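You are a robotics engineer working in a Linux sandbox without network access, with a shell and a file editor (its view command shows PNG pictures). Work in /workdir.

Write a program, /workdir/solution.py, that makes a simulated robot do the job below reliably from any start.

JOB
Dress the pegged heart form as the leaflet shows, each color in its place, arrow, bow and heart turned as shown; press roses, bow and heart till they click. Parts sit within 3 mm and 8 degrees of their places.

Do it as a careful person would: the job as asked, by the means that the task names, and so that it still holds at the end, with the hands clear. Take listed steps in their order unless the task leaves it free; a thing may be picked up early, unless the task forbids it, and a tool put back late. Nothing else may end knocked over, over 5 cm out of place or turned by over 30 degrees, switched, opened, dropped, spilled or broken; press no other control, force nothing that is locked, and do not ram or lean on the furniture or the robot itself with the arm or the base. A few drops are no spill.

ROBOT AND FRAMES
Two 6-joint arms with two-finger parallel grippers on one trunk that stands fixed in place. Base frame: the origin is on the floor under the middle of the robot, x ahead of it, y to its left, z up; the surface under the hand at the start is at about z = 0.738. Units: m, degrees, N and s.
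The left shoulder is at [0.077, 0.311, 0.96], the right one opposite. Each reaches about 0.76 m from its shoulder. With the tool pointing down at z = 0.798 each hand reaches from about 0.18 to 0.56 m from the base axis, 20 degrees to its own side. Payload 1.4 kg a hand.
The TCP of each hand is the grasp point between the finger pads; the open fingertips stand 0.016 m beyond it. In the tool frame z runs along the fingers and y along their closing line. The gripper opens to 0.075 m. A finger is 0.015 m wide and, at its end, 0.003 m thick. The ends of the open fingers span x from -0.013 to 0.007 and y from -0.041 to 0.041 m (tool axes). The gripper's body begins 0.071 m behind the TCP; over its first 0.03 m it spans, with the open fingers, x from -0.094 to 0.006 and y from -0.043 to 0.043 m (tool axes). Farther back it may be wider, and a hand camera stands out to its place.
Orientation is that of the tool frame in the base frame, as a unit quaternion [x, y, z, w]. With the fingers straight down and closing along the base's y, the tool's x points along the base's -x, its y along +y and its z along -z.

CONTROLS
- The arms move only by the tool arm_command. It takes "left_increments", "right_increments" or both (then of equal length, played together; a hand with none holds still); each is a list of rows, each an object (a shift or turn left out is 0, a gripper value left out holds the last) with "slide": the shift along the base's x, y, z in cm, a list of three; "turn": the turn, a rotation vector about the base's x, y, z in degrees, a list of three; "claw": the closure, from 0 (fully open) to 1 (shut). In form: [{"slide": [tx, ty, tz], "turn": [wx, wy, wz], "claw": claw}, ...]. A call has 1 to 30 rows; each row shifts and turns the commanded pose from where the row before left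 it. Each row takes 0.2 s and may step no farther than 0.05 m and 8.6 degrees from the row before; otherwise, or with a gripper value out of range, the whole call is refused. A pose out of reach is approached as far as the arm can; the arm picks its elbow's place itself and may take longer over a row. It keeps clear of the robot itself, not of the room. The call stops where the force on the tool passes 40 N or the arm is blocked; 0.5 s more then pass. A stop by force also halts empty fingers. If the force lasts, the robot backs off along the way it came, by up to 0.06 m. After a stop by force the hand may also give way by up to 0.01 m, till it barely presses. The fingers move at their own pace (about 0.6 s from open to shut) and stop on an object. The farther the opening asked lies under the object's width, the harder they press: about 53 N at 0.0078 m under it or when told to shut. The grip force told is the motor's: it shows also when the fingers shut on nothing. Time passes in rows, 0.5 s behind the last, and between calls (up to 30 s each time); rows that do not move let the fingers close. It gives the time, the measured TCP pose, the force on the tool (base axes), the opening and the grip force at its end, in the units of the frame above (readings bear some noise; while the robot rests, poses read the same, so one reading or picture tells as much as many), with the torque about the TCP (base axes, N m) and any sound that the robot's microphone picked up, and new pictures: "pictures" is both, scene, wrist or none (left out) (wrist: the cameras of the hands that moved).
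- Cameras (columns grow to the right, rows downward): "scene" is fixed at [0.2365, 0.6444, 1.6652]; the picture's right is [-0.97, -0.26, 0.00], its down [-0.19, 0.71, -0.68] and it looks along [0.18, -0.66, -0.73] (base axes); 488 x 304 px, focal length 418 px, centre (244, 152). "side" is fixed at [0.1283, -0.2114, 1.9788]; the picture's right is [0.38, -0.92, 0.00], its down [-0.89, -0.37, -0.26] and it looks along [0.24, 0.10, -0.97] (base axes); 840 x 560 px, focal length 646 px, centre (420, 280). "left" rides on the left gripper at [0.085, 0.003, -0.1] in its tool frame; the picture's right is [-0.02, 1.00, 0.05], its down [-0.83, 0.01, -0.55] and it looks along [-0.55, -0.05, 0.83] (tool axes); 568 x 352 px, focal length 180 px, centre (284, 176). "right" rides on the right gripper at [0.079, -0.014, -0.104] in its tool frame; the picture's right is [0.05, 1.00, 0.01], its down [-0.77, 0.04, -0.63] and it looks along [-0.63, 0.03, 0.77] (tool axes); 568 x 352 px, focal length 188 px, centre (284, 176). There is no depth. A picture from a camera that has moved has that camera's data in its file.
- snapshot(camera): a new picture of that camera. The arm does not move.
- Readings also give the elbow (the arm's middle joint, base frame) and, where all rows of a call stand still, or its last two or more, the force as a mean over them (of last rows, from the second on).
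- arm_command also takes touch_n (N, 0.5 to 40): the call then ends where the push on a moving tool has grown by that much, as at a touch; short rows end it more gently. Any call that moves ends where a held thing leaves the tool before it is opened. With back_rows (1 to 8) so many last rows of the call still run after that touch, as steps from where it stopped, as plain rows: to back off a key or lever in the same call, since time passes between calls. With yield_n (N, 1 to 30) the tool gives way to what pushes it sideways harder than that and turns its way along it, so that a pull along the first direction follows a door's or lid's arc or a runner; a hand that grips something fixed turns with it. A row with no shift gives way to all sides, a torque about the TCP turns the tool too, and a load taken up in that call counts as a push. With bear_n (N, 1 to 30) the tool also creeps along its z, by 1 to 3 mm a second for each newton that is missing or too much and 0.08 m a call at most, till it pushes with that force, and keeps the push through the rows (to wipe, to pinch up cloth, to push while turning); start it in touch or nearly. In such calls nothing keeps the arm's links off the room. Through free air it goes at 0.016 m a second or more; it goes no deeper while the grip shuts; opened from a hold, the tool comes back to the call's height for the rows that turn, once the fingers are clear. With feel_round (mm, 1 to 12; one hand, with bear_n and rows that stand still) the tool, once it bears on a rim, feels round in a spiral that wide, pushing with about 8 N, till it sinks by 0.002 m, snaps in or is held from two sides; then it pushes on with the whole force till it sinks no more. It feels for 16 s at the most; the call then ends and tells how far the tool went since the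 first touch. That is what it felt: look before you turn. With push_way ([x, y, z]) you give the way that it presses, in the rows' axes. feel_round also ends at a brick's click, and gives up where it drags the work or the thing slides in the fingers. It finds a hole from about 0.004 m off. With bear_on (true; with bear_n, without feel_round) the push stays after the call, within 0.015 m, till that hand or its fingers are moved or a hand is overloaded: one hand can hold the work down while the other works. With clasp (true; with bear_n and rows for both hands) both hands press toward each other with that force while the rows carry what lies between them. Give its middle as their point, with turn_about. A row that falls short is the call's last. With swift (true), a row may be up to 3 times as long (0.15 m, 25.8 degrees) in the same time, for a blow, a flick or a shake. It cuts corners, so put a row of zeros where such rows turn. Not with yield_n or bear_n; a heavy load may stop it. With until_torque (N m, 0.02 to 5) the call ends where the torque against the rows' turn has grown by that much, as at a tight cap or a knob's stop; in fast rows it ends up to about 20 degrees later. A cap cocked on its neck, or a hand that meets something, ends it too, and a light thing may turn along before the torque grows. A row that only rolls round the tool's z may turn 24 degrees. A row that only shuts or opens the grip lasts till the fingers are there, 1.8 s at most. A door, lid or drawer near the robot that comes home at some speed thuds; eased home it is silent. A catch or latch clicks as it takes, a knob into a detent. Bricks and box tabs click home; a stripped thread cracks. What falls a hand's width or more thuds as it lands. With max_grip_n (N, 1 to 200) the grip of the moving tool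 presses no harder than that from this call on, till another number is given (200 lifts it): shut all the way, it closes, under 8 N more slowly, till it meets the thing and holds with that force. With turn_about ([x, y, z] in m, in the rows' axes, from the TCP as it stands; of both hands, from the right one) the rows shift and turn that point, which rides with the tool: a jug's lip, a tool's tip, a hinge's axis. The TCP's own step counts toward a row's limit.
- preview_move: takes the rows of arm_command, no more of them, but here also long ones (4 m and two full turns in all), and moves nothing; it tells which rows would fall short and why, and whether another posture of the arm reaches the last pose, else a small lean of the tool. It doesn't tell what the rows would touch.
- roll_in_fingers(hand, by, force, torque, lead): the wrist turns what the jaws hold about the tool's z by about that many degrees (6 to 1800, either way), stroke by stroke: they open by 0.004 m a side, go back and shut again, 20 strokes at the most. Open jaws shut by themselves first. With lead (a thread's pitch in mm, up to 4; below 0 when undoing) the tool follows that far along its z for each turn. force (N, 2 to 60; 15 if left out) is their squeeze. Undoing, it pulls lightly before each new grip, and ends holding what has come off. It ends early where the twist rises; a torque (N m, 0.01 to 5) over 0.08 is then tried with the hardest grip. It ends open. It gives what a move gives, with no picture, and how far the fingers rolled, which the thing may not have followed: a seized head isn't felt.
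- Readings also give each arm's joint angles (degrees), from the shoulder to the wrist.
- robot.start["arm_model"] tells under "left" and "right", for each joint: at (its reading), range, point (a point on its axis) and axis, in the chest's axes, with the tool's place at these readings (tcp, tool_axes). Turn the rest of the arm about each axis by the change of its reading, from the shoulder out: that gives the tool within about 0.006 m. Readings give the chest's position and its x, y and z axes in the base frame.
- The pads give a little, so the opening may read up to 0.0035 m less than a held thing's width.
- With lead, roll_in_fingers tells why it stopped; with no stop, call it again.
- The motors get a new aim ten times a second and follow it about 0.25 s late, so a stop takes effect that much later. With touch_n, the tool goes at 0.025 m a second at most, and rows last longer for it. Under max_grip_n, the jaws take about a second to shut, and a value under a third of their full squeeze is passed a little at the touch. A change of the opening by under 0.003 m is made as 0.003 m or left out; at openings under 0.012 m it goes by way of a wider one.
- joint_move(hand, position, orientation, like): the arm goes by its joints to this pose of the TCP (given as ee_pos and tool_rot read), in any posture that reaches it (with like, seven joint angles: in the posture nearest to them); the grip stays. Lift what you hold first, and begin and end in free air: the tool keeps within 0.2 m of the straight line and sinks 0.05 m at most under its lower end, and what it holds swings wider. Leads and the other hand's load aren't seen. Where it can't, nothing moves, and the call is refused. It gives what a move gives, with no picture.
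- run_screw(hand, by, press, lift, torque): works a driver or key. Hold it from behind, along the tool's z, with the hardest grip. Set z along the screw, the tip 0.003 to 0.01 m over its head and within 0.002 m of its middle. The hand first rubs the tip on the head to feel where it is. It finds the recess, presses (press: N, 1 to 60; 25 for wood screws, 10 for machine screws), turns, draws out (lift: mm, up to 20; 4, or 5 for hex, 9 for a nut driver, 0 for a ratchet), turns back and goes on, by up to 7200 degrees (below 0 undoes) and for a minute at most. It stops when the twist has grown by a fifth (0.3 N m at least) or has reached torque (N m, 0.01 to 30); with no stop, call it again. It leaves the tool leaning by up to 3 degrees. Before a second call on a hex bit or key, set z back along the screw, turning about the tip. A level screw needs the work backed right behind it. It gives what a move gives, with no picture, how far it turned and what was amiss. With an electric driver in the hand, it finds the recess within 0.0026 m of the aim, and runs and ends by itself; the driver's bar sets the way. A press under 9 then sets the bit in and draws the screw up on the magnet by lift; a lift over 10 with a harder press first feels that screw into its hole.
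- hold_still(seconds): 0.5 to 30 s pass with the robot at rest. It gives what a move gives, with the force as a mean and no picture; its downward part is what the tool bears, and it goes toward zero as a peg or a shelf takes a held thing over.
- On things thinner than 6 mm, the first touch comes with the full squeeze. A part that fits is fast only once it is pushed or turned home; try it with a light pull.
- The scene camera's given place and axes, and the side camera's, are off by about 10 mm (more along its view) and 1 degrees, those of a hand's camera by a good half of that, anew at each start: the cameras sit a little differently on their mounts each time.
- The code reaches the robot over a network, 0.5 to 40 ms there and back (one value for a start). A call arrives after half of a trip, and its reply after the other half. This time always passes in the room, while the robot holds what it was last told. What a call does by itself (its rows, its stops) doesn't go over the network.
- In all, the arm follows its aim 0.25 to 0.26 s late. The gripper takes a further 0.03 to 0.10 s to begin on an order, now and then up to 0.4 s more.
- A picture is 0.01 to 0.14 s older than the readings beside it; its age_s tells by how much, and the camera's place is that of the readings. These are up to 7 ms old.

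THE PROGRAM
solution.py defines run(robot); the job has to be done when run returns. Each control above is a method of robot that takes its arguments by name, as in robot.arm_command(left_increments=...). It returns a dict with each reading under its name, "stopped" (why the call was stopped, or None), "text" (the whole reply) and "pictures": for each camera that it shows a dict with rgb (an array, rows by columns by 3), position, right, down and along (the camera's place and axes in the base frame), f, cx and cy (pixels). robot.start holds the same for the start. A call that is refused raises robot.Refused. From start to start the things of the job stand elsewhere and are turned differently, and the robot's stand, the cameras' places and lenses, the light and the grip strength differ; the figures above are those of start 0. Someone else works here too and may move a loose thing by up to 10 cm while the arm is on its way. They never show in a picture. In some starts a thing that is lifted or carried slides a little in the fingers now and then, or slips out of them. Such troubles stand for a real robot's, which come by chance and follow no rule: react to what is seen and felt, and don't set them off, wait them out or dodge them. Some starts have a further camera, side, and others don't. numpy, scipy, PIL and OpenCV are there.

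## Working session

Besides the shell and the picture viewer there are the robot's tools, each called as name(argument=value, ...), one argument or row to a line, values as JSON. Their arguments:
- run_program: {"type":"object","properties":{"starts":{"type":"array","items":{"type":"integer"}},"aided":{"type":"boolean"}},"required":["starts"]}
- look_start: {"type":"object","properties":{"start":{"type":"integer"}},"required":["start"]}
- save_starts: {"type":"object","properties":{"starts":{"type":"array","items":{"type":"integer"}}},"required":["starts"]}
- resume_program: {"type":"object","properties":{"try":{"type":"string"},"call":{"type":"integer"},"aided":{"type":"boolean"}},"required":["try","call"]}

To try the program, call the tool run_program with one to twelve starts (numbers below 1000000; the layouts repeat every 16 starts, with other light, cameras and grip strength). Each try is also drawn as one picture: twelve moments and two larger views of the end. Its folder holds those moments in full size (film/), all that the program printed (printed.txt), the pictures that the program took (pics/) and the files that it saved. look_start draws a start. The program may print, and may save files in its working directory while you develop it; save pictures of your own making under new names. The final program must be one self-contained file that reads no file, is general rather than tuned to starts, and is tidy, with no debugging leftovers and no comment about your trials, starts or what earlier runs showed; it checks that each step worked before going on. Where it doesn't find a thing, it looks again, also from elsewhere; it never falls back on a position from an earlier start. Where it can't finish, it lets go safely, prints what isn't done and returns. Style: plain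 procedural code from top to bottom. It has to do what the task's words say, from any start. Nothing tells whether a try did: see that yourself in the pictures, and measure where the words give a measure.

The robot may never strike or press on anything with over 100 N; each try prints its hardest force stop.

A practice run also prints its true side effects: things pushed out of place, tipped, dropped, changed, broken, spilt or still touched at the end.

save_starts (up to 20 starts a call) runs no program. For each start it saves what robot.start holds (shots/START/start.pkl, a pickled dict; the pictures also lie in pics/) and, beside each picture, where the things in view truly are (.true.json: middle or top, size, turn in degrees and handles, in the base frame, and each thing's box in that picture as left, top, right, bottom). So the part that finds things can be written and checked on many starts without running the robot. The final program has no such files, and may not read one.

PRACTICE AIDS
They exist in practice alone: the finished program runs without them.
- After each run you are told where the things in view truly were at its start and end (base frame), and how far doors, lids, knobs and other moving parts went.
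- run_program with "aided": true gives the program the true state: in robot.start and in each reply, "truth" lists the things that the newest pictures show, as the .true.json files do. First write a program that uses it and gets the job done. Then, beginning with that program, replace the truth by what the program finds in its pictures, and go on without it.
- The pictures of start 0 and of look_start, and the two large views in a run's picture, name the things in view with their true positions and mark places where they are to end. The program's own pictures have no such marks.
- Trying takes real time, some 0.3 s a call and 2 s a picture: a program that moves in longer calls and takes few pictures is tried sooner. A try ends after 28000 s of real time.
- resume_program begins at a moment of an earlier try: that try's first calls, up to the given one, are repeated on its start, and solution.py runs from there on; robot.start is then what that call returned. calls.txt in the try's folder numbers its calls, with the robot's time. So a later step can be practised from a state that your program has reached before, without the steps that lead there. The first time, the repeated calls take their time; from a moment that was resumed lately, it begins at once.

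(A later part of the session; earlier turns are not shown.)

```bash
cd /workdir && cat src/10_base.py src/15_shapes.py src/20_arm.py
```

```text
"""Dresses the pegged heart form with roses, arrow, bow and heart, as the leaflet shows.

Poses are 4 x 4 matrices in the base frame. Shapes are given in mm for a kit of nominal size;
the size of the kit at hand is measured.
"""
import itertools

import cv2
import numpy as np
from scipy.optimize import least_squares, linprog
from scipy.spatial.transform import Rotation

MM = 0.001
DEG = np.pi / 180
UP = np.array([0.0, 0.0, 1.0])
DOWN = np.diag([-1.0, 1.0, -1.0])
inv = np.linalg.inv
norm = np.linalg.norm


# ---------------------------------------------------------------- geometry

def spin(axis, angle):
    """Rotation matrix about the x (0), y (1) or z (2) axis."""
    c, s = np.cos(angle), np.sin(angle)
    if axis == 0:
        return np.array([[1, 0, 0], [0, c, -s], [0, s, c]])
    if axis == 1:
        return np.array([[c, 0, s], [0, 1, 0], [-s, 0, c]])
    return np.array([[c, -s, 0], [s, c, 0], [0, 0, 1]])


def frame(point, rotation=np.eye(3)):
    pose = np.eye(4)
    pose[:3, :3] = rotation
    pose[:3, 3] = point
    return pose


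def rotation_of(vector):
    return cv2.Rodrigues(np.array(vector, float))[0]


def vector_of(rotation):
    return Rotation.from_matrix(rotation).as_rotvec()


def twist(change):
    """Pose from a shift and a rotation vector."""
    return frame(change[:3], rotation_of(change[3:6]))


def nudged(pose, change):
    """The pose shifted along, and turned about its own origin round, the base axes."""
    return frame(pose[:3, 3] + change[:3], rotation_of(change[3:6]) @ pose[:3, :3])


def between(start, end):
    """The change that nudges one pose to another."""
    return np.r_[end[:3, 3] - start[:3, 3], vector_of(end[:3, :3] @ start[:3, :3].T)]


def raised(pose, height):
    return frame(pose[:3, 3] + height * UP, pose[:3, :3])


def carry(pose, points):
    return np.asarray(points) @ pose[:3, :3].T + pose[:3, 3]


def heading(pose):
    return np.arctan2(pose[1, 0], pose[0, 0])


def lean(pose):
    return np.arccos(np.clip(pose[2, 2], -1, 1))


def wrap(angle):
    return (angle + np.pi) % (2 * np.pi) - np.pi


def unit(vectors):
    return vectors / (norm(vectors, axis=-1, keepdims=True) + 1e-12)


def jacobian(function, x, step=1e-5):
    value = function(x)
    return value, np.array([(function(x + step * e) - value) / step for e in np.eye(len(x))]).T


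def circle(radius, centre=(0, 0), count=24):
    angles = np.arange(count) * 2 * np.pi / count
    return np.c_[np.cos(angles), np.sin(angles)] * radius + centre


def layers(outline, *heights):
    """Copies of a flat outline at the given heights."""
    return np.vstack([np.c_[outline, np.full(len(outline), float(z))] for z in heights])


def depth_in(outline, point):
    """How far a point lies inside an outline, seen from above."""
    return cv2.pointPolygonTest(outline, (float(point[0]), float(point[1])), True)


def box(xs, ys, zs):
    return np.array(list(itertools.product(xs, ys, zs)), float)


def turned(*profile):
    """Corners of a round body, from its radii and their heights."""
    return np.vstack([layers(circle(radius), height) for radius, height in profile])


# ---------------------------------------------------------------- the kit

# The form's frame lies in its top face, with y from the tip to the lobes. Leaves (x, y, slant) and pegs
# run anticlockwise from the tip.
RIGHT_LEAVES = np.array([[20.1, -100.6, -31.3], [60.3, -60.4, -59.2], [99.9, -19.5, -29.6], [125.2, 28.2, -26.5],
                         [117.4, 79.4, 43.6], [77.2, 112.1, 58.0], [25.5, 109.5, -52.4]])
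LEAVES = np.vstack([RIGHT_LEAVES, RIGHT_LEAVES[::-1] * [-1, 1, -1]])
RIGHT_PEGS = np.array([[0, -120.6], [40.2, -80.4], [80.4, -40.2], [119.3, 1.1], [131.2, 55.3], [103.6, 103.5],
                       [50.8, 120.8], [0, 98.4]])
PEGS = np.vstack([RIGHT_PEGS, RIGHT_PEGS[6:0:-1] * [-1, 1]])
PEG_RADIUS, PEG_TOP, FORM_HEIGHT = 2.5, 9.2, 20
LOBE_CENTRE, LOBE_RADIUS, HALF_BAND = np.array([54.9, 43.4]), 77.1, 22.0


def band_line(offset, sweep=115, length=0.98):
    """Points and outward normals along the form's band, that far outside its middle line."""
    angles = np.linspace(-45, sweep, 16) * DEG
    normals = np.c_[np.cos(angles), np.sin(angles)]
    points = LOBE_CENTRE + normals * (LOBE_RADIUS + offset)
    run = np.linspace(0.05, length, 14)[:, None] * (LOBE_CENTRE[0] + LOBE_RADIUS * normals[0, 0])
    points, normals = np.vstack([points, points[0] - run]), np.vstack([normals, normals[0] + 0 * run])
    return np.vstack([points, points * [-1, 1]]), np.vstack([normals, normals * [-1, 1]])


def form_edges():
    """The edges in the form's top face: for each kind its map's name, points and outward normals."""
    t = np.linspace(-0.75, 0.75, 6)
    points, normals = [], []
    for (x, y, slant), side in itertools.product(LEAVES, (1, -1)):
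        turn = spin(2, slant * DEG)[:2, :2]
        points.append(np.c_[16.5 * t, side * 7 * (1 - t * t)] @ turn.T + [x, y])
        normals.append(unit(np.c_[14 * t / 16.5, side + 0 * t]) @ turn.T)
    outer, inner = band_line(HALF_BAND), band_line(-HALF_BAND, 125, 0.85)
    return [("green", layers(np.vstack(points), 0), layers(np.vstack(normals), 0)),
            ("warm", layers(np.vstack([outer[0], inner[0]]), 0), layers(np.vstack([outer[1], -inner[1]]), 0))]


FORM_EDGES = form_edges()

# A part's frame lies in its bottom face, at its hole; the arrow's lies under its peg, with x toward the head.
# Its shape is a list of convex pieces, each with the name of the map in which it stands out.
HEART_LOBE = np.array([[6, -15.3], [21.9, 0.3], [24.8, 6.4], [25.5, 9.7], [25.2, 13.1], [24, 16.3], [22, 19.2],
                       [19.2, 21.4], [16, 22.7], [12.5, 22.9], [9.2, 22.1], [6.2, 20.5], [3.8, 18.4], [2, 15.8],
                       [0, 9.7], [0, -15.3]])
BOW_LOOP = np.array([[9.9, 5.3], [28.3, 6.6], [32.6, 2.7], [34.4, -11.7], [29.2, -18.2], [7.8, -4.8]])
BOW_TAIL = np.array([[9.1, -7.5], [25.1, -39.9], [16.7, -36.5], [13.2, -44.5], [2.1, -11.4]])
FEATHER = np.array([[-156.4, 0], [-168.3, 19.4], [-139.7, 19.4], [-127.8, 8.2], [-127.8, 0]])
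SHAFT = np.linspace(-127.8, 132.2, 9)
ARROW_TOP, ARROW_HOLES = 11.7, np.array([[116.0, 0], [-116.0, 0]])
BLOOM_WIDTH, BLOOM_HEIGHT = 44, 27
MIDDLES = {"rose": BLOOM_HEIGHT, "heart": 7.5, "bow": 9}
ROSE_TILTS = {0: 0.0, 30: 0.25, 62: 0.15, 98: 0.25, 148: 0.15, 180: 0.15}    # how a rose may lie, and how unlikely that is
SHAPES = {
    "rose": [("dark green", turned((11.5, 0), (11.5, 14.1))),
             ("pale", turned((11.5, 14.1), (22.5, 27), (17.6, 33), (7, 38)))],
    "heart": [("red", layers(outline, 0, 15))
              for outline in (HEART_LOBE, HEART_LOBE * [-1, 1], [[6, -15.3], [-6, -15.3], [0, -22.9], [0, 0]])],
    "bow": [("teal", turned((8.6, 0), (10.5, 12), (9.9, 17), (7, 21.5)))]
    + [("teal", layers(BOW_LOOP * [side, 1], 0.4, 16.8)) for side in (1, -1)]
    + [("teal", layers(BOW_TAIL[corners] * [side, 1], 1.8, 2.6))
       for side in (1, -1) for corners in ([0, 1, 2, 4], [0, 2, 3, 4])],
    "arrow": [("pale", layers([[a, 8.2], [b, 8.2], [a, -8.2], [b, -8.2]], ARROW_TOP)) for a, b in zip(SHAFT, SHAFT[1:])]
    + [("pale", layers(outline, ARROW_TOP))
       for outline in (FEATHER, FEATHER * [1, -1], [[132.2, 20.2], [132.2, -20.2], [168.2, 0]])]
    + [("dark", layers(circle(2.8, hole), ARROW_TOP + 0.01)) for hole in ARROW_HOLES]}
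MATERIALS = {"red rose": "red", "pink rose": "pale", "cream rose": "pale", "heart": "red", "bow": "teal", "arrow": "pale"}

# The room that a part takes, as round-ended bars: the two ends, the radius, bottom and top.
BULK = {"rose": [((0, 0), (0, 0), 12, 0, 38), ((0, 0), (0, 0), 18, 16, 36), ((0, 0), (0, 0), 22.5, 22, 33)],
        "heart": [((-12, 10), (12, 10), 13.5, 0, 15), ((0, -11), (0, 0), 12, 0, 15)],
        "bow": [((-22, -5), (22, -5), 13, 0, 17), ((0, 0), (0, 0), 10.5, 0, 22), ((-13, -32), (13, -32), 12, 0, 2.5)],
        "arrow": [((-160, 0), (160, 0), 8.2, 0, 12), ((-152, 0), (-143, 0), 22, 0, 12), ((142, 0), (142, 0), 21, 0, 12),
                  ((0, 0), (0, 0), 2.5, 0, 21)],
        "form": [(a, b, HALF_BAND, -FORM_HEIGHT, 0) for a, b in zip(PEGS, np.roll(PEGS, 1, 0))]
        + [(peg, peg, PEG_RADIUS, 0, PEG_TOP) for peg in PEGS]}

TABLE_HEIGHT, BOARD_THICKNESS = 0.738, 8.7 * MM    # the first is only a guess to begin the measuring with
LEAFLET_WIDTH, LEAFLET_HEIGHT, LEAFLET_LEAN = 0.4, 0.3, 25 * DEG

# The leaflet's steps: which part goes where in the form's frame (x, y, z in mm, turn).
ARROW_RUN, ARROW_MIDDLE = PEGS[4] - PEGS[12], (PEGS[4] + PEGS[12]) / 2
STEPS = [(colour + " rose", (*PEGS[peg], 0, 0))
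         for colour, pegs in (("red", (3, 11, 0)), ("cream", (5, 9, 1, 13)), ("pink", (6, 8, 2, 10))) for peg in pegs]
STEPS += [("arrow", (*ARROW_MIDDLE, 0, np.arctan2(ARROW_RUN[1], ARROW_RUN[0]))), ("bow", (*PEGS[7], 0, 0)),
          ("heart", (*ARROW_MIDDLE, ARROW_TOP, 0))]


# ---------------------------------------------------------------- arms

LINKS = np.array([[0, 0, 0], [20, 0, 0], [0, 0, 264], [245, 0, 60], [0, 0, -74], [0, 0, 0]]) * MM
AXES = (2, 1, 1, 1, 0, 2)
WRIST_TO_TCP = np.array([44, 0, 166.3]) * MM
LOWEST = np.array([-140, -88, -72, -178, -88, -118]) * DEG
HIGHEST = np.array([140, 118, 85, -2, 88, 118]) * DEG
FRICTION = np.array([0.35, 0.58, 1.1, 0.8, 0.6, 0.6]) * DEG        # by how much a joint trails its aim
BACKLASH = np.array([0.17, 0.09, 0.03, 0.05, 0.12, 0.07]) * DEG    # by how much a link trails its motor
FLEX = np.array([0, 0.06, 0.15, 0.3, 0.17, 0]) * DEG               # per N m of the arm's own weight
STIFFNESS = np.array([80, 80, 80, 10, 10, 10])                     # N m for each radian off the aim
OPENING = 75 * MM
PLATE_FRONT = 0.16                                                 # of the plate on which the arms stand


def chain(arm, joints):
    """Tool pose, joint places and joint axes of the ideal arm."""
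    point, rotation, places, axes = arm["base"], np.eye(3), [], []
    for link, axis, angle in zip(LINKS, AXES, joints):
        point = point + rotation @ link
        rotation = rotation @ spin(axis, angle)
        places.append(point)
        axes.append(rotation[:, axis])
    rotation = rotation @ DOWN
    return frame(point + rotation @ WRIST_TO_TCP, rotation), np.array(places), np.array(axes)


def stance_of(arm, pose):
    """A tool pose as the arm's swing, the wrist's reach and height, and its pitch, yaw and roll."""
    wrist = pose[:3, 3] - pose[:3, :3] @ WRIST_TO_TCP - arm["base"]
    swing = np.arctan2(wrist[1], wrist[0])
    m = spin(2, -swing) @ pose[:3, :3] @ DOWN
    pitch = np.arctan2(m[0, 2], m[2, 2])
    reach = np.hypot(wrist[0], wrist[1]) - LINKS[1, 0] - LINKS[4, 2] * np.sin(pitch)
    height = wrist[2] - LINKS[4, 2] * np.cos(pitch)
    return np.array([swing, reach, height, pitch, -np.arcsin(np.clip(m[1, 2], -1, 1)), np.arctan2(m[1, 0], m[1, 1])])


def joints_of(stance):
    """Joint angles of a stance; out of reach, those of the arm stretched toward it."""
    swing, reach, height, pitch, yaw, roll = stance
    upper, fore = LINKS[2, 2], np.hypot(LINKS[3, 0], LINKS[3, 2])
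    bend = np.arccos(np.clip((reach ** 2 + height ** 2 - upper ** 2 - fore ** 2) / (2 * upper * fore), -1, 1))
    shoulder = np.arctan2(reach, height) - np.arctan2(fore * np.sin(bend), upper + fore * np.cos(bend))
    elbow = bend - np.arctan2(LINKS[3, 0], LINKS[3, 2])
    return np.array([swing, shoulder, elbow, pitch - shoulder - elbow, yaw, roll])


def joint_room(joints):
    """How far the joint nearest to an end of its range is from it."""
    return min((joints - LOWEST).min(), (HIGHEST - joints).min())


def weight_torques(arm, joints):
    pose, places, axes = chain(arm, joints)
    middles = np.vstack([(places[1:4] + places[2:5]) / 2, places[4] + 0.055 * pose[:3, 2]])
    borne = np.array([1.3, 1.0, 0.45, 1.0]) * 9.8 * (np.arange(6)[:, None] <= np.array([1, 2, 3, 5]))
    lever = borne @ middles - borne.sum(1)[:, None] * places
    return axes[:, 1] * lever[:, 0] - axes[:, 0] * lever[:, 1]


def friction(arm, joints):
    """By how much the joints trail their aims; the shoulder does so the more, the more it bears."""
    return FRICTION + np.eye(6)[1] * 0.085 * DEG * np.abs(weight_torques(arm, joints))


def joint_errors(arm, joints, slack, errors):
    return errors[:6] + (FLEX + np.r_[0, errors[9:13], 0]) * weight_torques(arm, joints) - BACKLASH * slack


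def true_pose(arm, joints, slack=0.0, errors=None):
    """Where the tool truly is at these readings, by the arm's measured errors."""
    errors = arm["errors"] if errors is None else errors
    pose = chain(arm, joints + joint_errors(arm, joints, slack, errors))[0]
    pose[:3, 3] += errors[6:9]
    return pose


def readings_for(arm, pose):
    """The joint readings at which the tool truly has this pose."""
    joints = joints_of(stance_of(arm, frame(pose[:3, 3] - arm["errors"][6:9], pose[:3, :3])))
    return joints - joint_errors(arm, joints, 0.0, arm["errors"])


def motion_matrix(arm, joints, point):
    """Shift of a point that rides with the tool, and the tool's turn, for a turn of each joint."""
    _, places, axes = chain(arm, joints)
    return np.vstack([np.cross(axes, point - places).T, axes.T])


def take_readings(arm, reply):
    name = arm["name"]
    signs = [-1, 1, 1, 1, 1, 1] if name == "left" else [1, 1, 1, 1, -1, -1]
    joints = (np.delete(reply[name + "_joint angles"], 2) - [0, 0, 90, 90, 90, 0]) * DEG * signs
    read = frame(reply[name + "_ee_pos"], Rotation.from_quat(reply[name + "_tool_rot"]).as_matrix())
    chest = frame(reply["chest position"], Rotation.from_matrix(np.transpose(reply["chest axes"])).as_matrix())
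    read = frame(arm["chest"]) @ inv(chest) @ read
    pose = chain(arm, joints)[0]
    weights = np.repeat([5.0, 0.5], 3)
    system = np.vstack([weights[:, None] * motion_matrix(arm, joints, pose[:3, 3]), np.eye(6)])
    joints = joints + np.linalg.lstsq(system, np.r_[weights * between(pose, read), np.zeros(6)], rcond=None)[0]
    arm["slack"] = np.clip(arm["slack"] + (joints - arm.get("joints", joints)) / BACKLASH, -1, 1)
    arm.update(joints=joints, angles=list(reply[name + "_joint angles"]), width=reply[name + "_gripper_width"])
    arm["force"] = np.array(reply[name + "_ft_force"])  #D
    arm["pose"] = true_pose(arm, joints, arm["slack"])
    if arm["load"]:
        arm["load"]["pose"] = arm["pose"] @ arm["grip"]
    arm["picture"] = reply.get("pictures", {}).get(name)
    arm["clicks"] += "snap" in reply["text"] or "click" in reply["text"]


def new_arm(robot, name):
    start = robot.start
    foot = start["arm_model"][name]["point"][0]
    arm = dict(robot=robot, name=name, side=1 if name == "left" else -1, errors=np.zeros(13), slack=np.zeros(6),
               base=np.array(start["chest position"]) + [foot[0], foot[1], 0], chest=start["chest position"],
               clicks=0, load=None, plan=None, failures=[], balance=np.ones(3, np.float32))
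    take_readings(arm, start)
    picture = arm["picture"]
    axes = Rotation.from_matrix(np.array([picture["right"], picture["down"], picture["along"]]).T).as_matrix()
    arm["mount"] = inv(chain(arm, arm["joints"])[0]) @ frame(picture["position"], axes)
    arm["aim"] = arm["joints"].copy()
    return arm


def rows_for(arm, aims):
    """Rows that take the commanded pose through these joint aims, each with the aim at its end."""
    rows, last = [], arm["aim"]
    for aim in aims:
        for count in itertools.count(2):
            stages = np.linspace(last, aim, count)
            steps = [between(chain(arm, a)[0], chain(arm, b)[0]) for a, b in zip(stages, stages[1:])]
            if all(norm(step[:3]) < 0.048 and norm(step[3:]) < 8.4 * DEG for step in steps):
                break
        rows += [(dict(slide=(step[:3] * 100).tolist(), turn=(step[3:] / DEG).tolist()), stage)
                 for step, stage in zip(steps, stages[1:])]
        last = aim
    return rows


def play(arm, rows, **options):
    reply = arm["robot"].arm_command(**{arm["name"] + "_increments": rows}, **options)
    take_readings(arm, reply)
    return reply


def reset_aim(arm):
    """Sets the commanded pose to the present one, so that it is known exactly."""
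    arm["aim"] = np.clip(arm["joints"], LOWEST + 0.3 * DEG, HIGHEST - 0.3 * DEG)
    pose = chain(arm, arm["aim"])[0]
    try:
        take_readings(arm, arm["robot"].joint_move(hand=arm["name"], position=pose[:3, 3].tolist(), like=arm["angles"],
                                                   orientation=Rotation.from_matrix(pose[:3, :3]).as_quat().tolist()))
    except arm["robot"].Refused:
        arm["aim"] = arm["joints"].copy()


def command(arm, aims, width=None, picture=False, touching=False):
    """Plays joint aims, a row apart. A stop of the robot is raised, or where a touch is meant, given back."""
    aims = [np.clip(aim, LOWEST + 0.3 * DEG, HIGHEST - 0.3 * DEG) for aim in aims]
    while aims:
        rows, aims = map(list, zip(*rows_for(arm, aims)))
        if width is not None:
            rows[0]["claw"] = float(np.clip(1 - width / OPENING, 0, 1))
        reply = play(arm, rows[:30], pictures="wrist" if picture and len(rows) <= 30 else "none")
        arm["aim"], aims = aims[:30][-1], aims[30:]
        if reply["stopped"] or "out of reach" in reply["text"]:
            reset_aim(arm)
        if reply["stopped"] and touching:
            return reply["stopped"]
        if reply["stopped"]:
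            raise RuntimeError(reply["stopped"])
    return None


def stay(arm, rows=1, **options):
    command(arm, [arm["aim"]] * rows, **options)


def follow(arm, path, rest=1, **options):
    """Goes through joint readings, aiming each joint ahead by what its friction holds back, and ends without strain."""
    aims, last, lead = [], arm["joints"], np.zeros(6)
    for joints in path:
        lead = np.where(np.abs(joints - last) > 0.05 * DEG, friction(arm, joints) * np.sign(joints - last), 0.8 * lead)
        aims.append(joints + lead)
        last = joints
    command(arm, aims + aims[-1:] * rest + [last], **options)


def glide(arm, goal, step=0.012, **options):
    """Takes the tool along a straight line."""
    start = arm["pose"]
    change = between(start, goal)
    count = int(max(norm(change[:3]) / step, norm(change[3:]) / (5 * DEG))) + 1
    follow(arm, [readings_for(arm, nudged(start, change * (i + 1) / count)) for i in range(count)], **options)


def shift_joints(arm, change, **options):
    """Turns some joints a little, while friction holds the others."""
    aim = arm["aim"] + change
    command(arm, [aim + np.sign(change) * friction(arm, aim)] * 3 + [aim], **options)


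def steer(arm, grip, goal, lever, tolerance, above=0.0):
    """Brings a frame that rides with the tool to a goal, by the shoulder and the wrist, whose joints move finely.

    The heading counts as at the end of the lever. Told to stay above the goal, it stops where the shoulder alone can
    let the frame down on it."""
    weights = np.array([1, 1, 1, 0, 0, lever])
    tolerances = np.r_[1, max(tolerance, above / 2), 1, [tolerance] * 3]
    for _ in range(8):
        pose = arm["pose"] @ grip
        effect = weights[:, None] * motion_matrix(arm, arm["joints"], pose[:3, 3]) * [0, 1, 0, 1, 1, lever > 0]
        change = np.linalg.lstsq(effect, weights * between(pose, goal), rcond=1e-6)[0]
        change[1] += above / effect[2, 1]
        misses = np.abs(change) * norm(effect, axis=0) / tolerances
        if misses.max() < 1:
            break
        shift_joints(arm, np.clip(0.8 * change * (misses > 0.7), -4 * DEG, 4 * DEG))
    note("steered", _, misses)  #D
```

```bash
cd /workdir && cat src/55_find.py src/50_parts.py
```

```text
# ---------------------------------------------------------------- searching the table

CELL, CORNER, CELLS = 2.5 * MM, np.array([-0.05, -1.05]), (420, 760)


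def top_view(views, names, height):
    """Maps of materials on a level plane, blended from all pictures; steep and near ones count most."""
    sums = np.zeros((len(names) + 1, *CELLS[::-1]), np.float32)
    for view in views:
        size = view["free"].shape[::-1]
        lens = np.array([[view["f"], 0, view["centre"][0]], [0, view["f"], view["centre"][1]], [0, 0, 1]])
        warp = lens @ inv(view["camera"])[:3] @ [[CELL, 0, CORNER[0]], [0, CELL, CORNER[1]], [0, 0, height], [0, 0, 1]]
        steep = -unit(rays(view, np.dstack(np.meshgrid(*np.linspace(0, size, 30).T))))[..., 2]
        weight = view["free"] * cv2.resize(np.float32((steep - 0.3).clip(0) ** 2 / (view["camera"][2, 3] - height)), size)
        sums += [cv2.warpPerspective(image, warp, CELLS, flags=cv2.INTER_LINEAR | cv2.WARP_INVERSE_MAP)
                 for image in [weight] + [weight * material(view, name) for name in names]]
    return sums[1:] / (sums[0] + 0.01)


def footprint(outlines, corner=CORNER, cells=CELLS, margin=0.0):
    """Mask of convex outlines, seen from above."""
    mask = np.ones(cells[::-1], np.uint8)
    for outline in outlines:
        cv2.fillConvexPoly(mask, cv2.convexHull(np.int32(np.round((outline[:, :2] - corner) / CELL * 8))), 0, shift=3)
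    return cv2.distanceTransform(mask, cv2.DIST_L2, 3) <= margin / CELL


def match_outline(image, outlines, yaws, gap, rim):
    """For each cell, how much more the image shows inside a shape than in a rim round it, and at which yaw."""
    half = int((norm(np.vstack(outlines)[:, :2], axis=1).max() + gap + rim) / CELL) + 1
    scores, turns = np.full(image.shape, -1.0, np.float32), np.zeros(image.shape)
    for yaw in yaws:
        inside, near, far = (footprint([outline @ spin(2, yaw).T for outline in outlines], -half * CELL,
                                       (2 * half + 1,) * 2, margin) for margin in (0, gap, gap + rim))
        score = cv2.filter2D(image, -1, np.float32(inside / inside.sum() - (far ^ near) / (far ^ near).sum()))
        turns[score > scores] = yaw
        scores = np.maximum(score, scores)
    return scores, turns


def peaks(scores, turns, count, apart):
    """The best matches that lie apart from each other: score and pose on the floor."""
    for _ in range(count):
        _, score, _, cell = cv2.minMaxLoc(scores)
        yield score, frame([*(CORNER + np.array(cell) * CELL), 0], spin(2, turns[cell[::-1]]))
        cv2.circle(scores, cell, int(apart / CELL), -1, -1)


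def form_footprint(world, margin):
    return footprint([carry(world["form"], layers(band_line(HALF_BAND)[0], 0) * world["scale"] * MM)], margin=margin)


def region_round_form(world, image):
    """The convex outline of the area that a map shows round the form."""
    area, form = cv2.morphologyEx(np.uint8(image > 0.5), cv2.MORPH_OPEN, np.ones((5, 5))), form_footprint(world, 0)
    labels = cv2.connectedComponents(cv2.dilate(area | form, np.ones((15, 15))))[1]
    cells = np.argwhere(area * (labels == labels[form][0]))[:, ::-1]
    return cv2.convexHull(np.float32(cells * CELL + CORNER))[:, 0]


def map_room(world, views):
    """Finds the outlines of board and table, and the leaflet, which leans back behind the form."""
    board, ground = top_view(views, ["board"], world["board"])[0], top_view(views, ["ground"], world["table"])[0]
    world["board outline"] = cv2.boxPoints(cv2.minAreaRect(region_round_form(world, board)))
    world["table outline"] = region_round_form(world, ground)
    foot, yaws = box((-LEAFLET_WIDTH / 2, LEAFLET_WIDTH / 2), (0, 0.03), (0,)), np.arange(-40, 41, 2) * DEG
    scores, turns = match_outline(np.where(form_footprint(world, 0.015), 0, 1 - ground), [foot],
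                                  heading(world["form"]) + yaws, 0, 0.02)
    scores *= footprint([carry(world["form"], box((-0.3, 0.3), (0.1, 0.4), (0,)))])
    world["leaflet"] = raised(next(peaks(scores, turns, 1, 0))[1], world["table"])
    middle = world["leaflet"] @ frame([0, 0, 0], spin(0, -LEAFLET_LEAN)) @ frame([0, 0.09, LEAFLET_HEIGHT / 2])
    world["furniture"] = [block(middle, [LEAFLET_WIDTH / 2 + 0.015, 0.1, LEAFLET_HEIGHT / 2])]


def ground_height(world, point):
    if gaps_to(blocks_of("form", world["form"], world["scale"]), np.r_[point[:2], world["board"] + MM, 0][None]).min() < 0:
        return world["form"][2, 3]
    return world["board" if depth_in(world["board outline"], point) > 0 else "table"]


def resting(world, kind, point, rotation):
    """The pose of a part that touches the ground, with its middle, or a rose with its bloom, over a point."""
    if kind == "arrow":
        return arrow_at_rest(world, frame(point, spin(2, heading(rotation))))
    lowest = min((corners @ rotation[2]).min() for _, corners in pieces_of(world, kind))
    foot = point - rotation[:, 2] * MIDDLES[kind] * world["scale"] * MM
    return frame([*foot[:2], ground_height(world, point) - lowest], rotation)


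def arrow_at_rest(world, pose):
    """Sinks the arrow till its middle is lowest; across the board's edge it comes to lie aslant."""
    outline = np.vstack([corners for _, corners in pieces_of(world, "arrow")[:-2]]) * [1, 1, 0]
    heights = [ground_height(world, point) for point in carry(pose, outline)]
    slope_x, slope_y, height = linprog(UP, -(outline + UP), np.negative(heights), bounds=(None, None)).x
    return frame([*pose[:2, 3], height], pose[:3, :3] @ rotation_of([slope_y, -slope_x, 0]))


def best_views(views, point, count):
    """The nearest pictures that show a point freely."""
    def distance(view):
        return norm(view["camera"][:3, 3] - point)
    around = layers(circle(0.02, count=6), 0) + point
    views = sorted((view for view in views if sample(view["free"], project(view, around)[:, None]).mean() > 0.8), key=distance)
    return [view for view in views[:count] if distance(view) < distance(views[0]) + 0.22]


def settle_rose(world, name, point, views):
    """Tells from pictures how the rose near a point lies: upright, on its bloom, or on its side."""
    def tried(point, yaw, tilt, reach):
        pose = resting(world, "rose", point, spin(2, yaw * DEG) @ spin(1, tilt * DEG))
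        pose, _, gain = fit_colours(world, name, pose, views, reach)
        score = gain / (0.8 * BLOOM_WIDTH * size) ** 2 - ROSE_TILTS[tilt]
        return dict(score=score, yaw=yaw, tilt=tilt, pose=pose, point=carry(pose, UP * BLOOM_HEIGHT * size))

    def best(ways):
        return max(ways, key=lambda way: way["score"])
    size = world["scale"] * MM
    rough = [best(tried(point, yaw, tilt, 0.015) for yaw in (range(0, 360, 45) if tilt % 180 else [0]))
             for tilt in ROSE_TILTS]
    fine = [best(tried(way["point"], way["yaw"] + turn, way["tilt"], 0.003)
                 for turn in (range(-24, 25, 8) if way["tilt"] % 180 else [0]))
            for way in rough if way["score"] > best(rough)["score"] - 0.15]
    note("rose", [(w["tilt"], round(w["score"], 2)) for w in rough + fine])  #D
    return best(fine)["pose"]


def candidates(world, views, name):
    """Poses at which the pictures show a loose part that looks like this one, the surest first."""
    kind, size = name.split()[-1], world["scale"] * MM
    views = [hidden_by(world, view, world["parts"], 1) for view in views]
    if kind == "rose":
        images = [top_view(views, [MATERIALS[name], "socket"], world["board"] + height * size) for height in (6, 22)]
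        images = [np.maximum(bloom, socket * ramp(cv2.blur(bloom, (15, 15)), 0.15, 0.35)) for bloom, socket in images]
        scores, turns = np.max([match_outline(image, [layers(circle(18), 0) * size], [0], 0.008, 0.01)
                                for image in images], 0)
    else:
        shown, step = {"arrow": ("white", 2), "bow": ("teal", 10), "heart": ("scarlet", 10)}[kind]
        scores, turns = match_outline(top_view(views, [shown], world["board"] + 9 * size)[0],
                                      [corners for _, corners in pieces_of(world, kind)],
                                      np.arange(0, 180 if kind == "arrow" else 360, step) * DEG, 0.003, 0.01)
    taken = [carry(part["pose"], corners) for part in world["parts"] for _, corners in pieces_of(world, part["kind"])]
    taken.append(carry(world["leaflet"], box((-LEAFLET_WIDTH / 2, LEAFLET_WIDTH / 2), (0.005, 0.5), (0,))))
    scores *= (footprint([world["table outline"]], margin=0.01) & footprint([world["board outline"]], margin=0.3)
               & ~footprint(taken, margin=0.005))
    found = [dict(kind=kind, pose=resting(world, kind, pose[:3, 3], pose[:3, :3]))
             for score, pose in peaks(scores, turns, 12 if kind == "rose" else 3, 0.034) if score > 0.25]
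    for guess in found:
        pose = guess["pose"]
        seen = best_views(views, middle_of(world, name, pose), 6)
        if kind == "rose":
            seen = [hidden_by(world, view, [other for other in found if other is not guess], 0) for view in seen]
            pose = settle_rose(world, name, pose[:3, 3], seen)
        else:
            pose, _ = max((fit_part(world, kind, pose @ frame([0, 0, 0], spin(2, turn * DEG)), seen, LYING[kind],
                                    (6, 4, 2, 1.5)) for turn in range(0, 360, 180 if kind == "arrow" else 30)),
                          key=lambda fit: fit[1])
            pose = resting(world, kind, pose[:3, 3], spin(2, heading(pose)))
        agreement = fit_colours(world, name, pose, seen, 0.003)[1]
        note("found", name, pose[:3, 3] * 100, round(heading(pose) / DEG), round(lean(pose) / DEG), agreement)  #D
        others = [bulk for part in world["parts"] for bulk in blocks_of(part["kind"], part["pose"], world["scale"])]
        core = np.r_[middle_of(world, name, pose), 5 * MM][None]
        if agreement > 0.1 and not (kind == "rose" and others and gaps_to(others, core).min() < 0):
            yield pose


def pinkness(world, views, pose):
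    """The share of a pale bloom that is pink."""
    bloom = carry(pose, pieces_of(world, "rose")[1][1])
    masks = [(view, cover(view, [bloom]) * view["free"]) for view in best_views(views, middle_of(world, "rose", pose), 5)]
    return np.median([(material(view, "pink") * mask).sum() / (1 + (material(view, "pale") * mask).sum())
                      for view, mask in masks])


def loose_parts(world):
    return [part for part in world["parts"] if "place" not in part]


def forget(world, parts):
    world["parts"] = [part for part in world["parts"] if not any(part is each for each in parts)]


def lacking(world, name):
    return sum(step[0] == name for step in STEPS) - sum(part["name"] == name for part in world["parts"])


def find_parts(world, views):
    """Finds the parts whose whereabouts are not known."""
    for names in (["arrow"], ["bow"], ["heart"], ["red rose"], ["cream rose", "pink rose"]):
        poses = candidates(world, views, names[0])
        while any(lacking(world, name) for name in names) and (pose := next(poses, None)) is not None:
            name = names[int(len(names) > 1 and pinkness(world, views, pose) > 0.3)]
            len(names) > 1 and note("pinkness", pinkness(world, views, pose))  #D
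            if lacking(world, name):
                world["parts"].append({"name": name, "kind": name.split()[-1], "pose": pose, "seen close": False})


def look_again(world, parts):
    """Searches for these parts anew, from close by where the first of them was."""
    point = middle_of(world, parts[0]["name"], parts[0]["pose"])
    near = nearest_arm(world, point)
    views = study(world, near, point, 0.02, 4) + study(world, other_arm(world, near), point, 0.02, 2)
    forget(world, parts)
    known = len(world["parts"])
    find_parts(world, views)
    for part in world["parts"][known:]:
        part["seen close"] = norm(part["pose"][:3, 3] - point) < 0.06


def find_form_again(world, views):
    """Corrects the form's pose, in case that it was moved."""
    size = world["scale"] * MM
    leaves = [layers(circle(1) * [14, 7] @ spin(2, slant * DEG)[:2, :2].T + [x, y], 0) * size for x, y, slant in LEAVES]
    scores, turns = match_outline(top_view(views, ["socket"], world["form"][2, 3])[0], leaves,
                                  heading(world["form"]) + np.arange(-45, 46, 1.5) * DEG, 0.003, 0.006)
    scores *= footprint([world["form"][None, :3, 3]], margin=0.15)
    score, pose = next(peaks(scores, turns, 1, 0))
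    change = between(world["form"], raised(pose, world["form"][2, 3]))
    note("form again", score, show(change))  #D
    if score > 0.15 and (norm(change[:3]) > 5 * MM or abs(change[5]) > 2 * DEG):
        move_form(world, nudged(world["form"], change))


def move_form(world, pose):
    world["form"] = pose
    for part in world["parts"]:
        if "place" in part:
            part["pose"] = pose @ part["place"]


def arrow_on_form(world, view, part, goal):
    """The pose of the arrow over its place; at either end it may lie on the peg's top."""
    view, spread = unhidden(world, view, part), np.array([0.3 * MM, 3 * MM, 4 * MM, 0.5 * DEG, 2 * DEG, 1.5 * DEG])
    starts = [goal @ frame(UP * (head + tail) / 2 * MM, spin(1, (tail - head) / norm(ARROW_RUN)))
              for head, tail in itertools.product((0, PEG_TOP), repeat=2)]
    return max((fit_part(world, "arrow", start, [view], spread, (5, 3, 2, 1.5)) for start in starts), key=lambda fit: fit[1])[0]


def is_astray(world, views, part):
    """Whether the pictures show that a mounted part is not in its place, or the arrow not down on both its pegs."""
    views, misses = best_views(views, middle_of(world, part["name"], part["pose"]), 4), []
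    for view in views if part["kind"] == "arrow" else ():
        others = dict(world, parts=[each if each is not part else dict(kind="arrow", pose=part["pose"]) for each in world["parts"]])
        goal = fit_work(others, view, world["form"], part["pose"])[0] @ part["place"]
        pose = arrow_on_form(world, view, part, goal)
        misses.append(norm(ends_of(world, part, pose) - ends_of(world, part, goal), axis=1).max())
    agreement = fit_colours(world, part["name"], part["pose"], views, 0.006)[1]
    note("mounted", part["name"], len(views), np.array(misses) / MM, agreement)  #D
    return bool(views) and (agreement < -0.1 or np.median(misses or [0]) > 5 * MM)


def take_stock(world):
    """Looks over the whole table and finds the form and all loose parts anew."""
    views = survey(world)
    find_form_again(world, views)
    forget(world, loose_parts(world))
    forget(world, [part for part in world["parts"] if is_astray(world, views, part)])
    find_parts(world, views)

# ---------------------------------------------------------------- finding the parts

FLAT = np.array([8 * MM, 8 * MM, 0.3 * MM, 0.1 * DEG, 0.1 * DEG, 10 * DEG])
LYING = {"rose": FLAT, "heart": FLAT, "bow": FLAT, "arrow": FLAT + [0, 0, 0.5 * MM, 0, 0.3 * DEG, 0]}
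LEVERS = {"rose": 0.0, "heart": 0.02, "bow": 0.02, "arrow": 0.116}    # how far out a part's heading matters


def pieces_of(world, kind):
    return [(name, corners * world["scale"] * MM) for name, corners in SHAPES[kind]]


def middle_of(world, name, pose):
    return carry(pose, np.vstack([corners for _, corners in pieces_of(world, name.split()[-1])]).mean(0))


def in_hand(view):
    """The view as seen from the tool frame."""
    return dict(view, camera=inv(view["tool"]) @ view["camera"])


def outline_of(view, pieces, pose, kind):
    """A part's outline; that of a bloom counts for little, as its petals are uneven."""
    return [(name, points, normals * (0.15 if (kind, name) == ("rose", "pale") else 1))
            for name, points, normals in silhouette(view, pieces, pose)]


def fit_part(world, kind, pose, views, spread, reaches, pivot=None):
    """Lays a part's outline on pictures. Gives its pose, and the share of the outline that fits."""
    pieces = pieces_of(world, kind)
    pose, _, fitting, tried = fit_edges(views, lambda view, placed: outline_of(view, pieces, placed, kind), pose,
                                        pose if pivot is None else pivot, spread, reaches)
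    return pose, fitting / tried


def overlay(world, view, name, pose, reach):
    """Slides a part's colours over a picture. Gives the best shift (pixels), the area that agrees there less that
    which doesn't, the area in view, and the whole area."""
    eye = view["camera"][:3, 3]
    pieces = [({"dark green": 2, "dark": 3}.get(edge, 1), carry(pose, corners))
              for edge, corners in pieces_of(world, name.split()[-1])]
    pixels = np.clip(project(view, np.vstack([corners for _, corners in pieces])), -100, 800)
    low, size = np.floor(pixels.min(0)), np.int32(np.ptp(pixels, axis=0)) + 2
    labels = np.zeros(size[::-1], np.uint8)
    for label, corners in sorted(pieces, key=lambda piece: (piece[0] == 3, -norm(piece[1].mean(0) - eye))):
        hull = cv2.convexHull(np.int32(np.round(np.clip(project(view, corners) - low, -2000, 2000) * 8)))
        cv2.fillConvexPoly(labels, hull, label, shift=3)
    way = middle_of(world, name, pose) - eye
    reach = int(np.ceil(reach * view["f"] / norm(way)))
    window = np.dstack(np.meshgrid(*(np.arange(-reach, length + reach) for length in size))) + low
    free = sample(view["free"], window)
    colour, socket, ground = (material(view, shown, window) for shown in (MATERIALS[name], "socket", "ground"))
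    gains = sum(cv2.matchTemplate(agreement * free, np.float32(labels == label), cv2.TM_CCORR)
                for label, agreement in ((1, 2 * colour - 1 - socket), (2, 3 * socket - ground), (3, 6 - 16 * colour)))
    areas = np.array([gains.max(), free[reach:-reach, reach:-reach][labels > 0].sum(), (labels > 0).sum()])
    shift = np.argwhere(gains >= areas[0] - 0.02 * areas[1]).mean(0)[::-1] - reach
    return shift, *(areas * (way @ view["camera"][:3, 2]) ** 3 / norm(way) / view["f"] ** 2)


def fit_colours(world, name, pose, views, reach, ways=np.diag([0.05, 0.05, 0])):
    """Shifts a part along three ways, each as long as it is likely, till its colours lie on the pictures.

    Gives its pose, how well they agree (from -1 to 1), and the mean area by which they do."""
    middle, matches = middle_of(world, name, pose), []
    for view in views:
        shift, gain, seen, whole = overlay(world, view, name, pose, reach)
        if seen > 0.2 * whole > 0:
            matches.append((view, project(view, middle) + shift, gain, seen))
    if not matches:
        return pose, -1.0, 0.0

    def misses(x):
        return np.concatenate([(project(view, middle + x @ ways) - pixel) * max(gain / seen, 0.1)
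                               for view, pixel, gain, seen in matches])
    change = robust_step(misses, np.zeros(3), np.ones(3), 1.0)[0]
    gain, seen = np.mean([match[2:] for match in matches], 0)
    return frame(pose[:3, 3] + change @ ways, pose[:3, :3]), gain / seen, gain


def hidden_by(world, view, parts, margin=2):
    """The view with these parts masked out."""
    pieces = [carry(part["pose"], corners) for part in parts for _, corners in pieces_of(world, part["kind"])]
    return dict(view, free=view["free"] * ~cover(view, pieces, margin))


def ends_of(world, part, pose):
    return carry(pose, np.array([[-1, 0, 0], [1, 0, 0]]) * LEVERS[part["kind"]] * world["scale"])


def unhidden(world, view, part):
    """The view without the parts that stand in front of this one, or that look like it."""
    def distance(each):
        return norm(each["pose"][:2, 3] - view["camera"][:2, 3])
    return hidden_by(world, view, [each for each in world["parts"] if each is not part and each["kind"] != "arrow" and (
        distance(each) < distance(part) or MATERIALS[each["name"]] == MATERIALS[part["name"]])], 1)


def fit_work(world, view, pose, pivot):
    """Lays the form, with its bare pegs and the parts that are on it, on a picture."""
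    mounted, size = [part for part in world["parts"] if "place" in part], world["scale"] * MM
    pieces = [("dark green", layers(circle(PEG_RADIUS - 0.1, peg, 10), 0, 8.2) * size) for peg in PEGS]
    pieces += [("bloom" if (part["kind"], name) == ("rose", "pale") else name, carry(part["place"], corners))
               for part in mounted for name, corners in pieces_of(world, part["kind"])]

    def edges(view, placed):
        free = np.float32(~cover(view, [carry(placed, corners) for _, corners in pieces], 3))
        outlines = [outline for outline in silhouette(view, pieces, placed, 3.0) if outline[0] != "bloom"]
        for name, points, normals in form_outline(view, placed, world["scale"]):
            seen = sample(free, project(view, carry(placed, points))[:, None])[:, 0] > 0.9
            outlines.append((name, points[seen], normals[seen]))
        return outlines
    view = hidden_by(world, view, [part for part in world["parts"] if "place" not in part], 4)
    pose, _, fitting, tried = fit_edges([view], edges, pose, pivot, np.repeat([4 * MM, 0.7 * DEG], 3), (7, 4, 2, 1.5))
    return pose, fitting / max(tried, 50)
```

```bash
cd /workdir && cat src/25_space.py; cat build.py ed.py; cat q12.py
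```

```text
# ---------------------------------------------------------------- keeping clear

def tool_turn(yaw, tilt=0.0, bank=0.0):
    """The hand pointing down and facing the yaw, with its fingers tilted ahead and banked sideways."""
    return spin(2, yaw) @ spin(0, bank) @ spin(1, -tilt) @ DOWN


def bearing(arm, point):
    return np.arctan2(point[1] - arm["base"][1], point[0] - arm["base"][0])


def block(pose, half_sizes, radius=0.0):
    """An obstacle: a box, widened by a radius along its x and y."""
    return np.r_[inv(pose)[:3].ravel(), half_sizes, radius]


def blocks_of(kind, pose, scale):
    blocks = []
    for a, b, radius, bottom, top in BULK[kind]:
        run, size = np.subtract(b, a), scale * MM
        middle = frame(np.r_[a + run / 2, (bottom + top) / 2] * size, spin(2, np.arctan2(run[1], run[0])))
        blocks.append(block(pose @ middle, np.array([norm(run), 0, top - bottom]) * size / 2, radius * size))
    return blocks


def gaps_to(blocks, balls):
    """For each block, its distance from the nearest ball (x, y, z, radius)."""
    blocks = np.asarray(blocks)
    local = blocks[:, :12].reshape(-1, 3, 4) @ np.c_[balls[:, :3], np.ones(len(balls))].T
    x, y, z = (np.abs(local) - blocks[:, 12:15, None]).transpose(1, 0, 2)
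    flat = np.hypot(x.clip(0), y.clip(0)) + np.maximum(x, y).clip(None, 0) - blocks[:, 15:]
    return (np.hypot(flat.clip(0), z.clip(0)) + np.maximum(flat, z).clip(None, 0) - balls[:, 3]).min(1)


def finger_balls():
    z = np.array([16, 8, 0, -8, -16, -26, -36, -46, -56, -70])
    thick, back = np.interp(-z, [-16, 6, 16, 51, 56], [3, 5, 7, 22, 24]), np.interp(-z, [-16, 31, 65], [-8, -45, -68])
    corners = [(8 + 0 * z, 0 * z), (8 + 0 * z, thick), (back, 0 * z), (back, thick), (4 + back / 2, thick)]
    return np.vstack([np.c_[x, y, z, 0 * z] for x, y in corners]) * MM


FINGER = finger_balls()
PALM = np.array([[x, y, -91, 20] for x in (-16, -46, -76) for y in (-36, 0, 36)]
                + [[-44, 0, -130, 32], [-44, 0, -166, 45], [20, 0, -112, 12], [45, 0, -108, 12]]
                + [[x, side * y, z, radius] for x, y, z, radius in ((-88, 50, -74, 10), (68, 8, -104, 15), (86, 9, -124, 12))
                   for side in (1, -1)]) * MM


def hand_balls(pose, width):
    finger = FINGER + [0, width / 2, 0, 0]
    hand = np.vstack([finger, finger * [1, -1, 1, 1], PALM])
    return np.c_[carry(pose, hand[:, :3]), hand[:, 3]]


def arm_balls(arm, joints, width):
    """The hand and its arm as balls."""
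    _, shoulder, elbow, wrist = chain(arm, joints)[1][:4]
    limbs = np.vstack([np.linspace(shoulder, elbow, 5)[3:], np.linspace(elbow, wrist, 5)[1:]])
    return np.vstack([hand_balls(true_pose(arm, joints), width), np.c_[limbs, [0.05] * 5 + [0.07]]])


def part_balls(kind, pose, scale):
    """Points on a part's surface."""
    points = np.vstack([layers(circle(radius, centre, 8), bottom, top) for a, b, radius, bottom, top in BULK[kind]
                        for centre in np.linspace(a, b, 1 + int(norm(np.subtract(a, b)) / 20))])
    return np.c_[carry(pose, points * scale * MM), np.zeros(len(points))]


def other_arm(world, arm):
    return world["arms"]["left" if arm["name"] == "right" else "right"]


def obstacles(world, arm, apart_from=()):
    """All that an arm has to keep clear of."""
    other = other_arm(world, arm)
    chest = (arm["base"] + other["base"]) / 2
    blocks = [block(frame([0, 0, world["table"] - 0.5]), [2, 2, 0.5]),
              block(frame(chest - [0.06, 0, 0.13]), [PLATE_FRONT + 6 * MM, 0.441, 0.042]),
              block(frame(chest - [0.06, 0, 0]), [0, 0, 1], 0.04)] + world["furniture"]
    blocks += [block(frame(each["base"] - [0, 0, 0.03]), [0, 0, 0.08], 0.05) for each in (arm, other)]
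    if not any(thing is other for thing in apart_from):
        balls = arm_balls(other, other["joints"], other["width"])[2 * len(FINGER):]
        blocks += [block(frame(ball[:3]), [0, 0, ball[3]], ball[3]) for ball in balls]
        blocks.append(block(other["pose"] @ frame([-0.02, 0, -0.028]), [0.03, 0.055, 0.044]))
    if "scale" in world:
        blocks += blocks_of("form", world["form"], world["scale"])
    for part in world["parts"]:
        if part is not arm["load"] and not any(part is thing for thing in apart_from):
            blocks += blocks_of(part["kind"], part["pose"], world["scale"])
    return np.array(blocks)


def clearance(world, arm, blocks, joints, width):
    balls = arm_balls(arm, joints, width)
    if arm["load"]:
        balls = np.vstack([balls, part_balls(arm["load"]["kind"], true_pose(arm, joints) @ arm["grip"], world["scale"])])
    return gaps_to(blocks, balls).min()


def stance_path(arm, stances):
    """Joint readings, a row apart, along straight lines between stances."""
    path = []
    for a, b in zip(stances, stances[1:]):
        rows = max(np.hypot((b[0] - a[0]) * (max(a[1], b[1]) + 0.05), norm(b[1:3] - a[1:3])) / 0.04,
                   (abs(b[0] - a[0] + b[5] - a[5]) + norm(b[3:5] - a[3:5])) / (7.5 * DEG))
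        for share in np.linspace(0, 1, int(np.ceil(rows)) + 1)[1:]:
            stance = a + (b - a) * share
            stance[1] = min(stance[1], np.sqrt(max(0.5155 ** 2 - stance[2] ** 2, 0)))
            path.append(joints_of(stance))
    return path


def travel(world, arm, goal, width=None, rest=1, **options):
    """Takes the hand through free air to a pose: directly, or else up, across and down."""
    reset_aim(arm)
    blocks, span = obstacles(world, arm), max(arm["width"], width or 0)
    ends = [stance_of(arm, chain(arm, joints)[0]) for joints in (arm["joints"], readings_for(arm, goal))]
    heights = [pose[2, 3] - world["table"] for pose in (arm["pose"], goal)]
    best = None
    for height, reach in ((0, 1), (0.14, 1), (0.19, 1), (0.19, 0.3), (0.25, 0.25), (0.32, 0.22)):
        above = [end + np.eye(6)[2] * max(height - now, 0) for end, now in zip(ends, heights)]
        drawn_in = [np.r_[end[0], min(end[1], reach), end[2:]] for end in above]
        across = stance_path(arm, [above[0], drawn_in[0], drawn_in[1], above[1]])
        path = stance_path(arm, [ends[0], above[0]]) + across + stance_path(arm, [above[1], ends[1]])
        checks = [joints_of(above[0])] + across
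        checks += [(a + b) / 2 for a, b in zip(checks, checks[1:])]
        room = min(clearance(world, arm, blocks, joints, span) for joints in checks)
        if best is None or room > best[0] + 2 * MM:
            best = room, path
        if room > 0.022:
            break
    if best[0] < 0:
        raise RuntimeError("the arm's way is not free")
    path = [arm["joints"]] + best[1]
    if len(path) > 1:
        path.insert(-1, 0.3 * path[-2] + 0.7 * path[-1])
        path.insert(1, 0.6 * path[0] + 0.4 * path[1])
    follow(arm, path[1:] or path, rest, width=width, **options)


def park(world, arm):
    point = arm["base"] + [0.19, 0.2 * arm["side"], 0.03]
    if norm(arm["pose"][:3, 3] - point) > 0.04:
        travel(world, arm, frame(point, tool_turn(bearing(arm, point))), rest=0)

import glob,sys
def source(extra=(),debug=True):
    s=''.join(open(f).read() for f in sorted(glob.glob('/workdir/src/*.py'))+list(extra))
    return s if debug else ''.join(l for l in s.splitlines(True) if not l.rstrip().endswith('#D'))
if __name__=='__main__':
    open('/workdir/lib.py','w').write(source()+'\nLOG=[]\ndef note(*a): LOG.append([round(float(x),2) if isinstance(x,(float,np.floating)) else x for x in a])\ndef shot(*a,**k): pass\n')
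    if sys.argv[1:]!=['lib']: open('/workdir/solution.py','w').write(source(sys.argv[1:],bool(sys.argv[1:])).rstrip()+'\n')
import glob
def F(f): return glob.glob(f'/workdir/src/{f}*')[0] if f[0].isdigit() else '/workdir/'+f
def sub(f,a,b,new):
    f=F(f);s=open(f).read();i=s.index(a);j=s.index(b,i+1) if b else len(s);open(f,'w').write(s[:i]+new+s[j:])
def rep(f,a,b):
    f=F(f);s=open(f).read();assert s.count(a)==1,(f,a,s.count(a));open(f,'w').write(s.replace(a,b))
from W import *
for i in map(int,sys.argv[1:]):
    w=WW(i);print('##',i)
    for name,spot in STEPS:
        C=[p for p in loose_parts(w) if p['name']==name];Q=w['form']@place_of(w,spot);p=C[0];rel=False
        for k in range(4):
            M=[m for p in C if (m:=direct_move(w,p,p['pose'],Q))]
            if M:
                m=min(M,key=lambda m:m['cost']);p=m['part']
                if m['cost']>7 or rel: print('  ',describe(m))
                if m['cost']>7 and (e:=relay_move(w,p,Q)) and e['cost']+3<m['cost']: print('   easier',describe(e));p['pose']=e['rest'];rel=True;continue
                break
            t=time.time();rel=True
            for p in C:
                m=relay_move(w,p,Q)
                if m: break
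            if not m: print('   NO',name,p['pose'][:2,3],round(time.time()-t));break
            print('   relay',describe(m),round(lean(m['goal'])/DEG),round(time.time()-t),'s');p['pose']=m['rest']
        p['pose']=Q;p['place']=place_of(w,spot)
```

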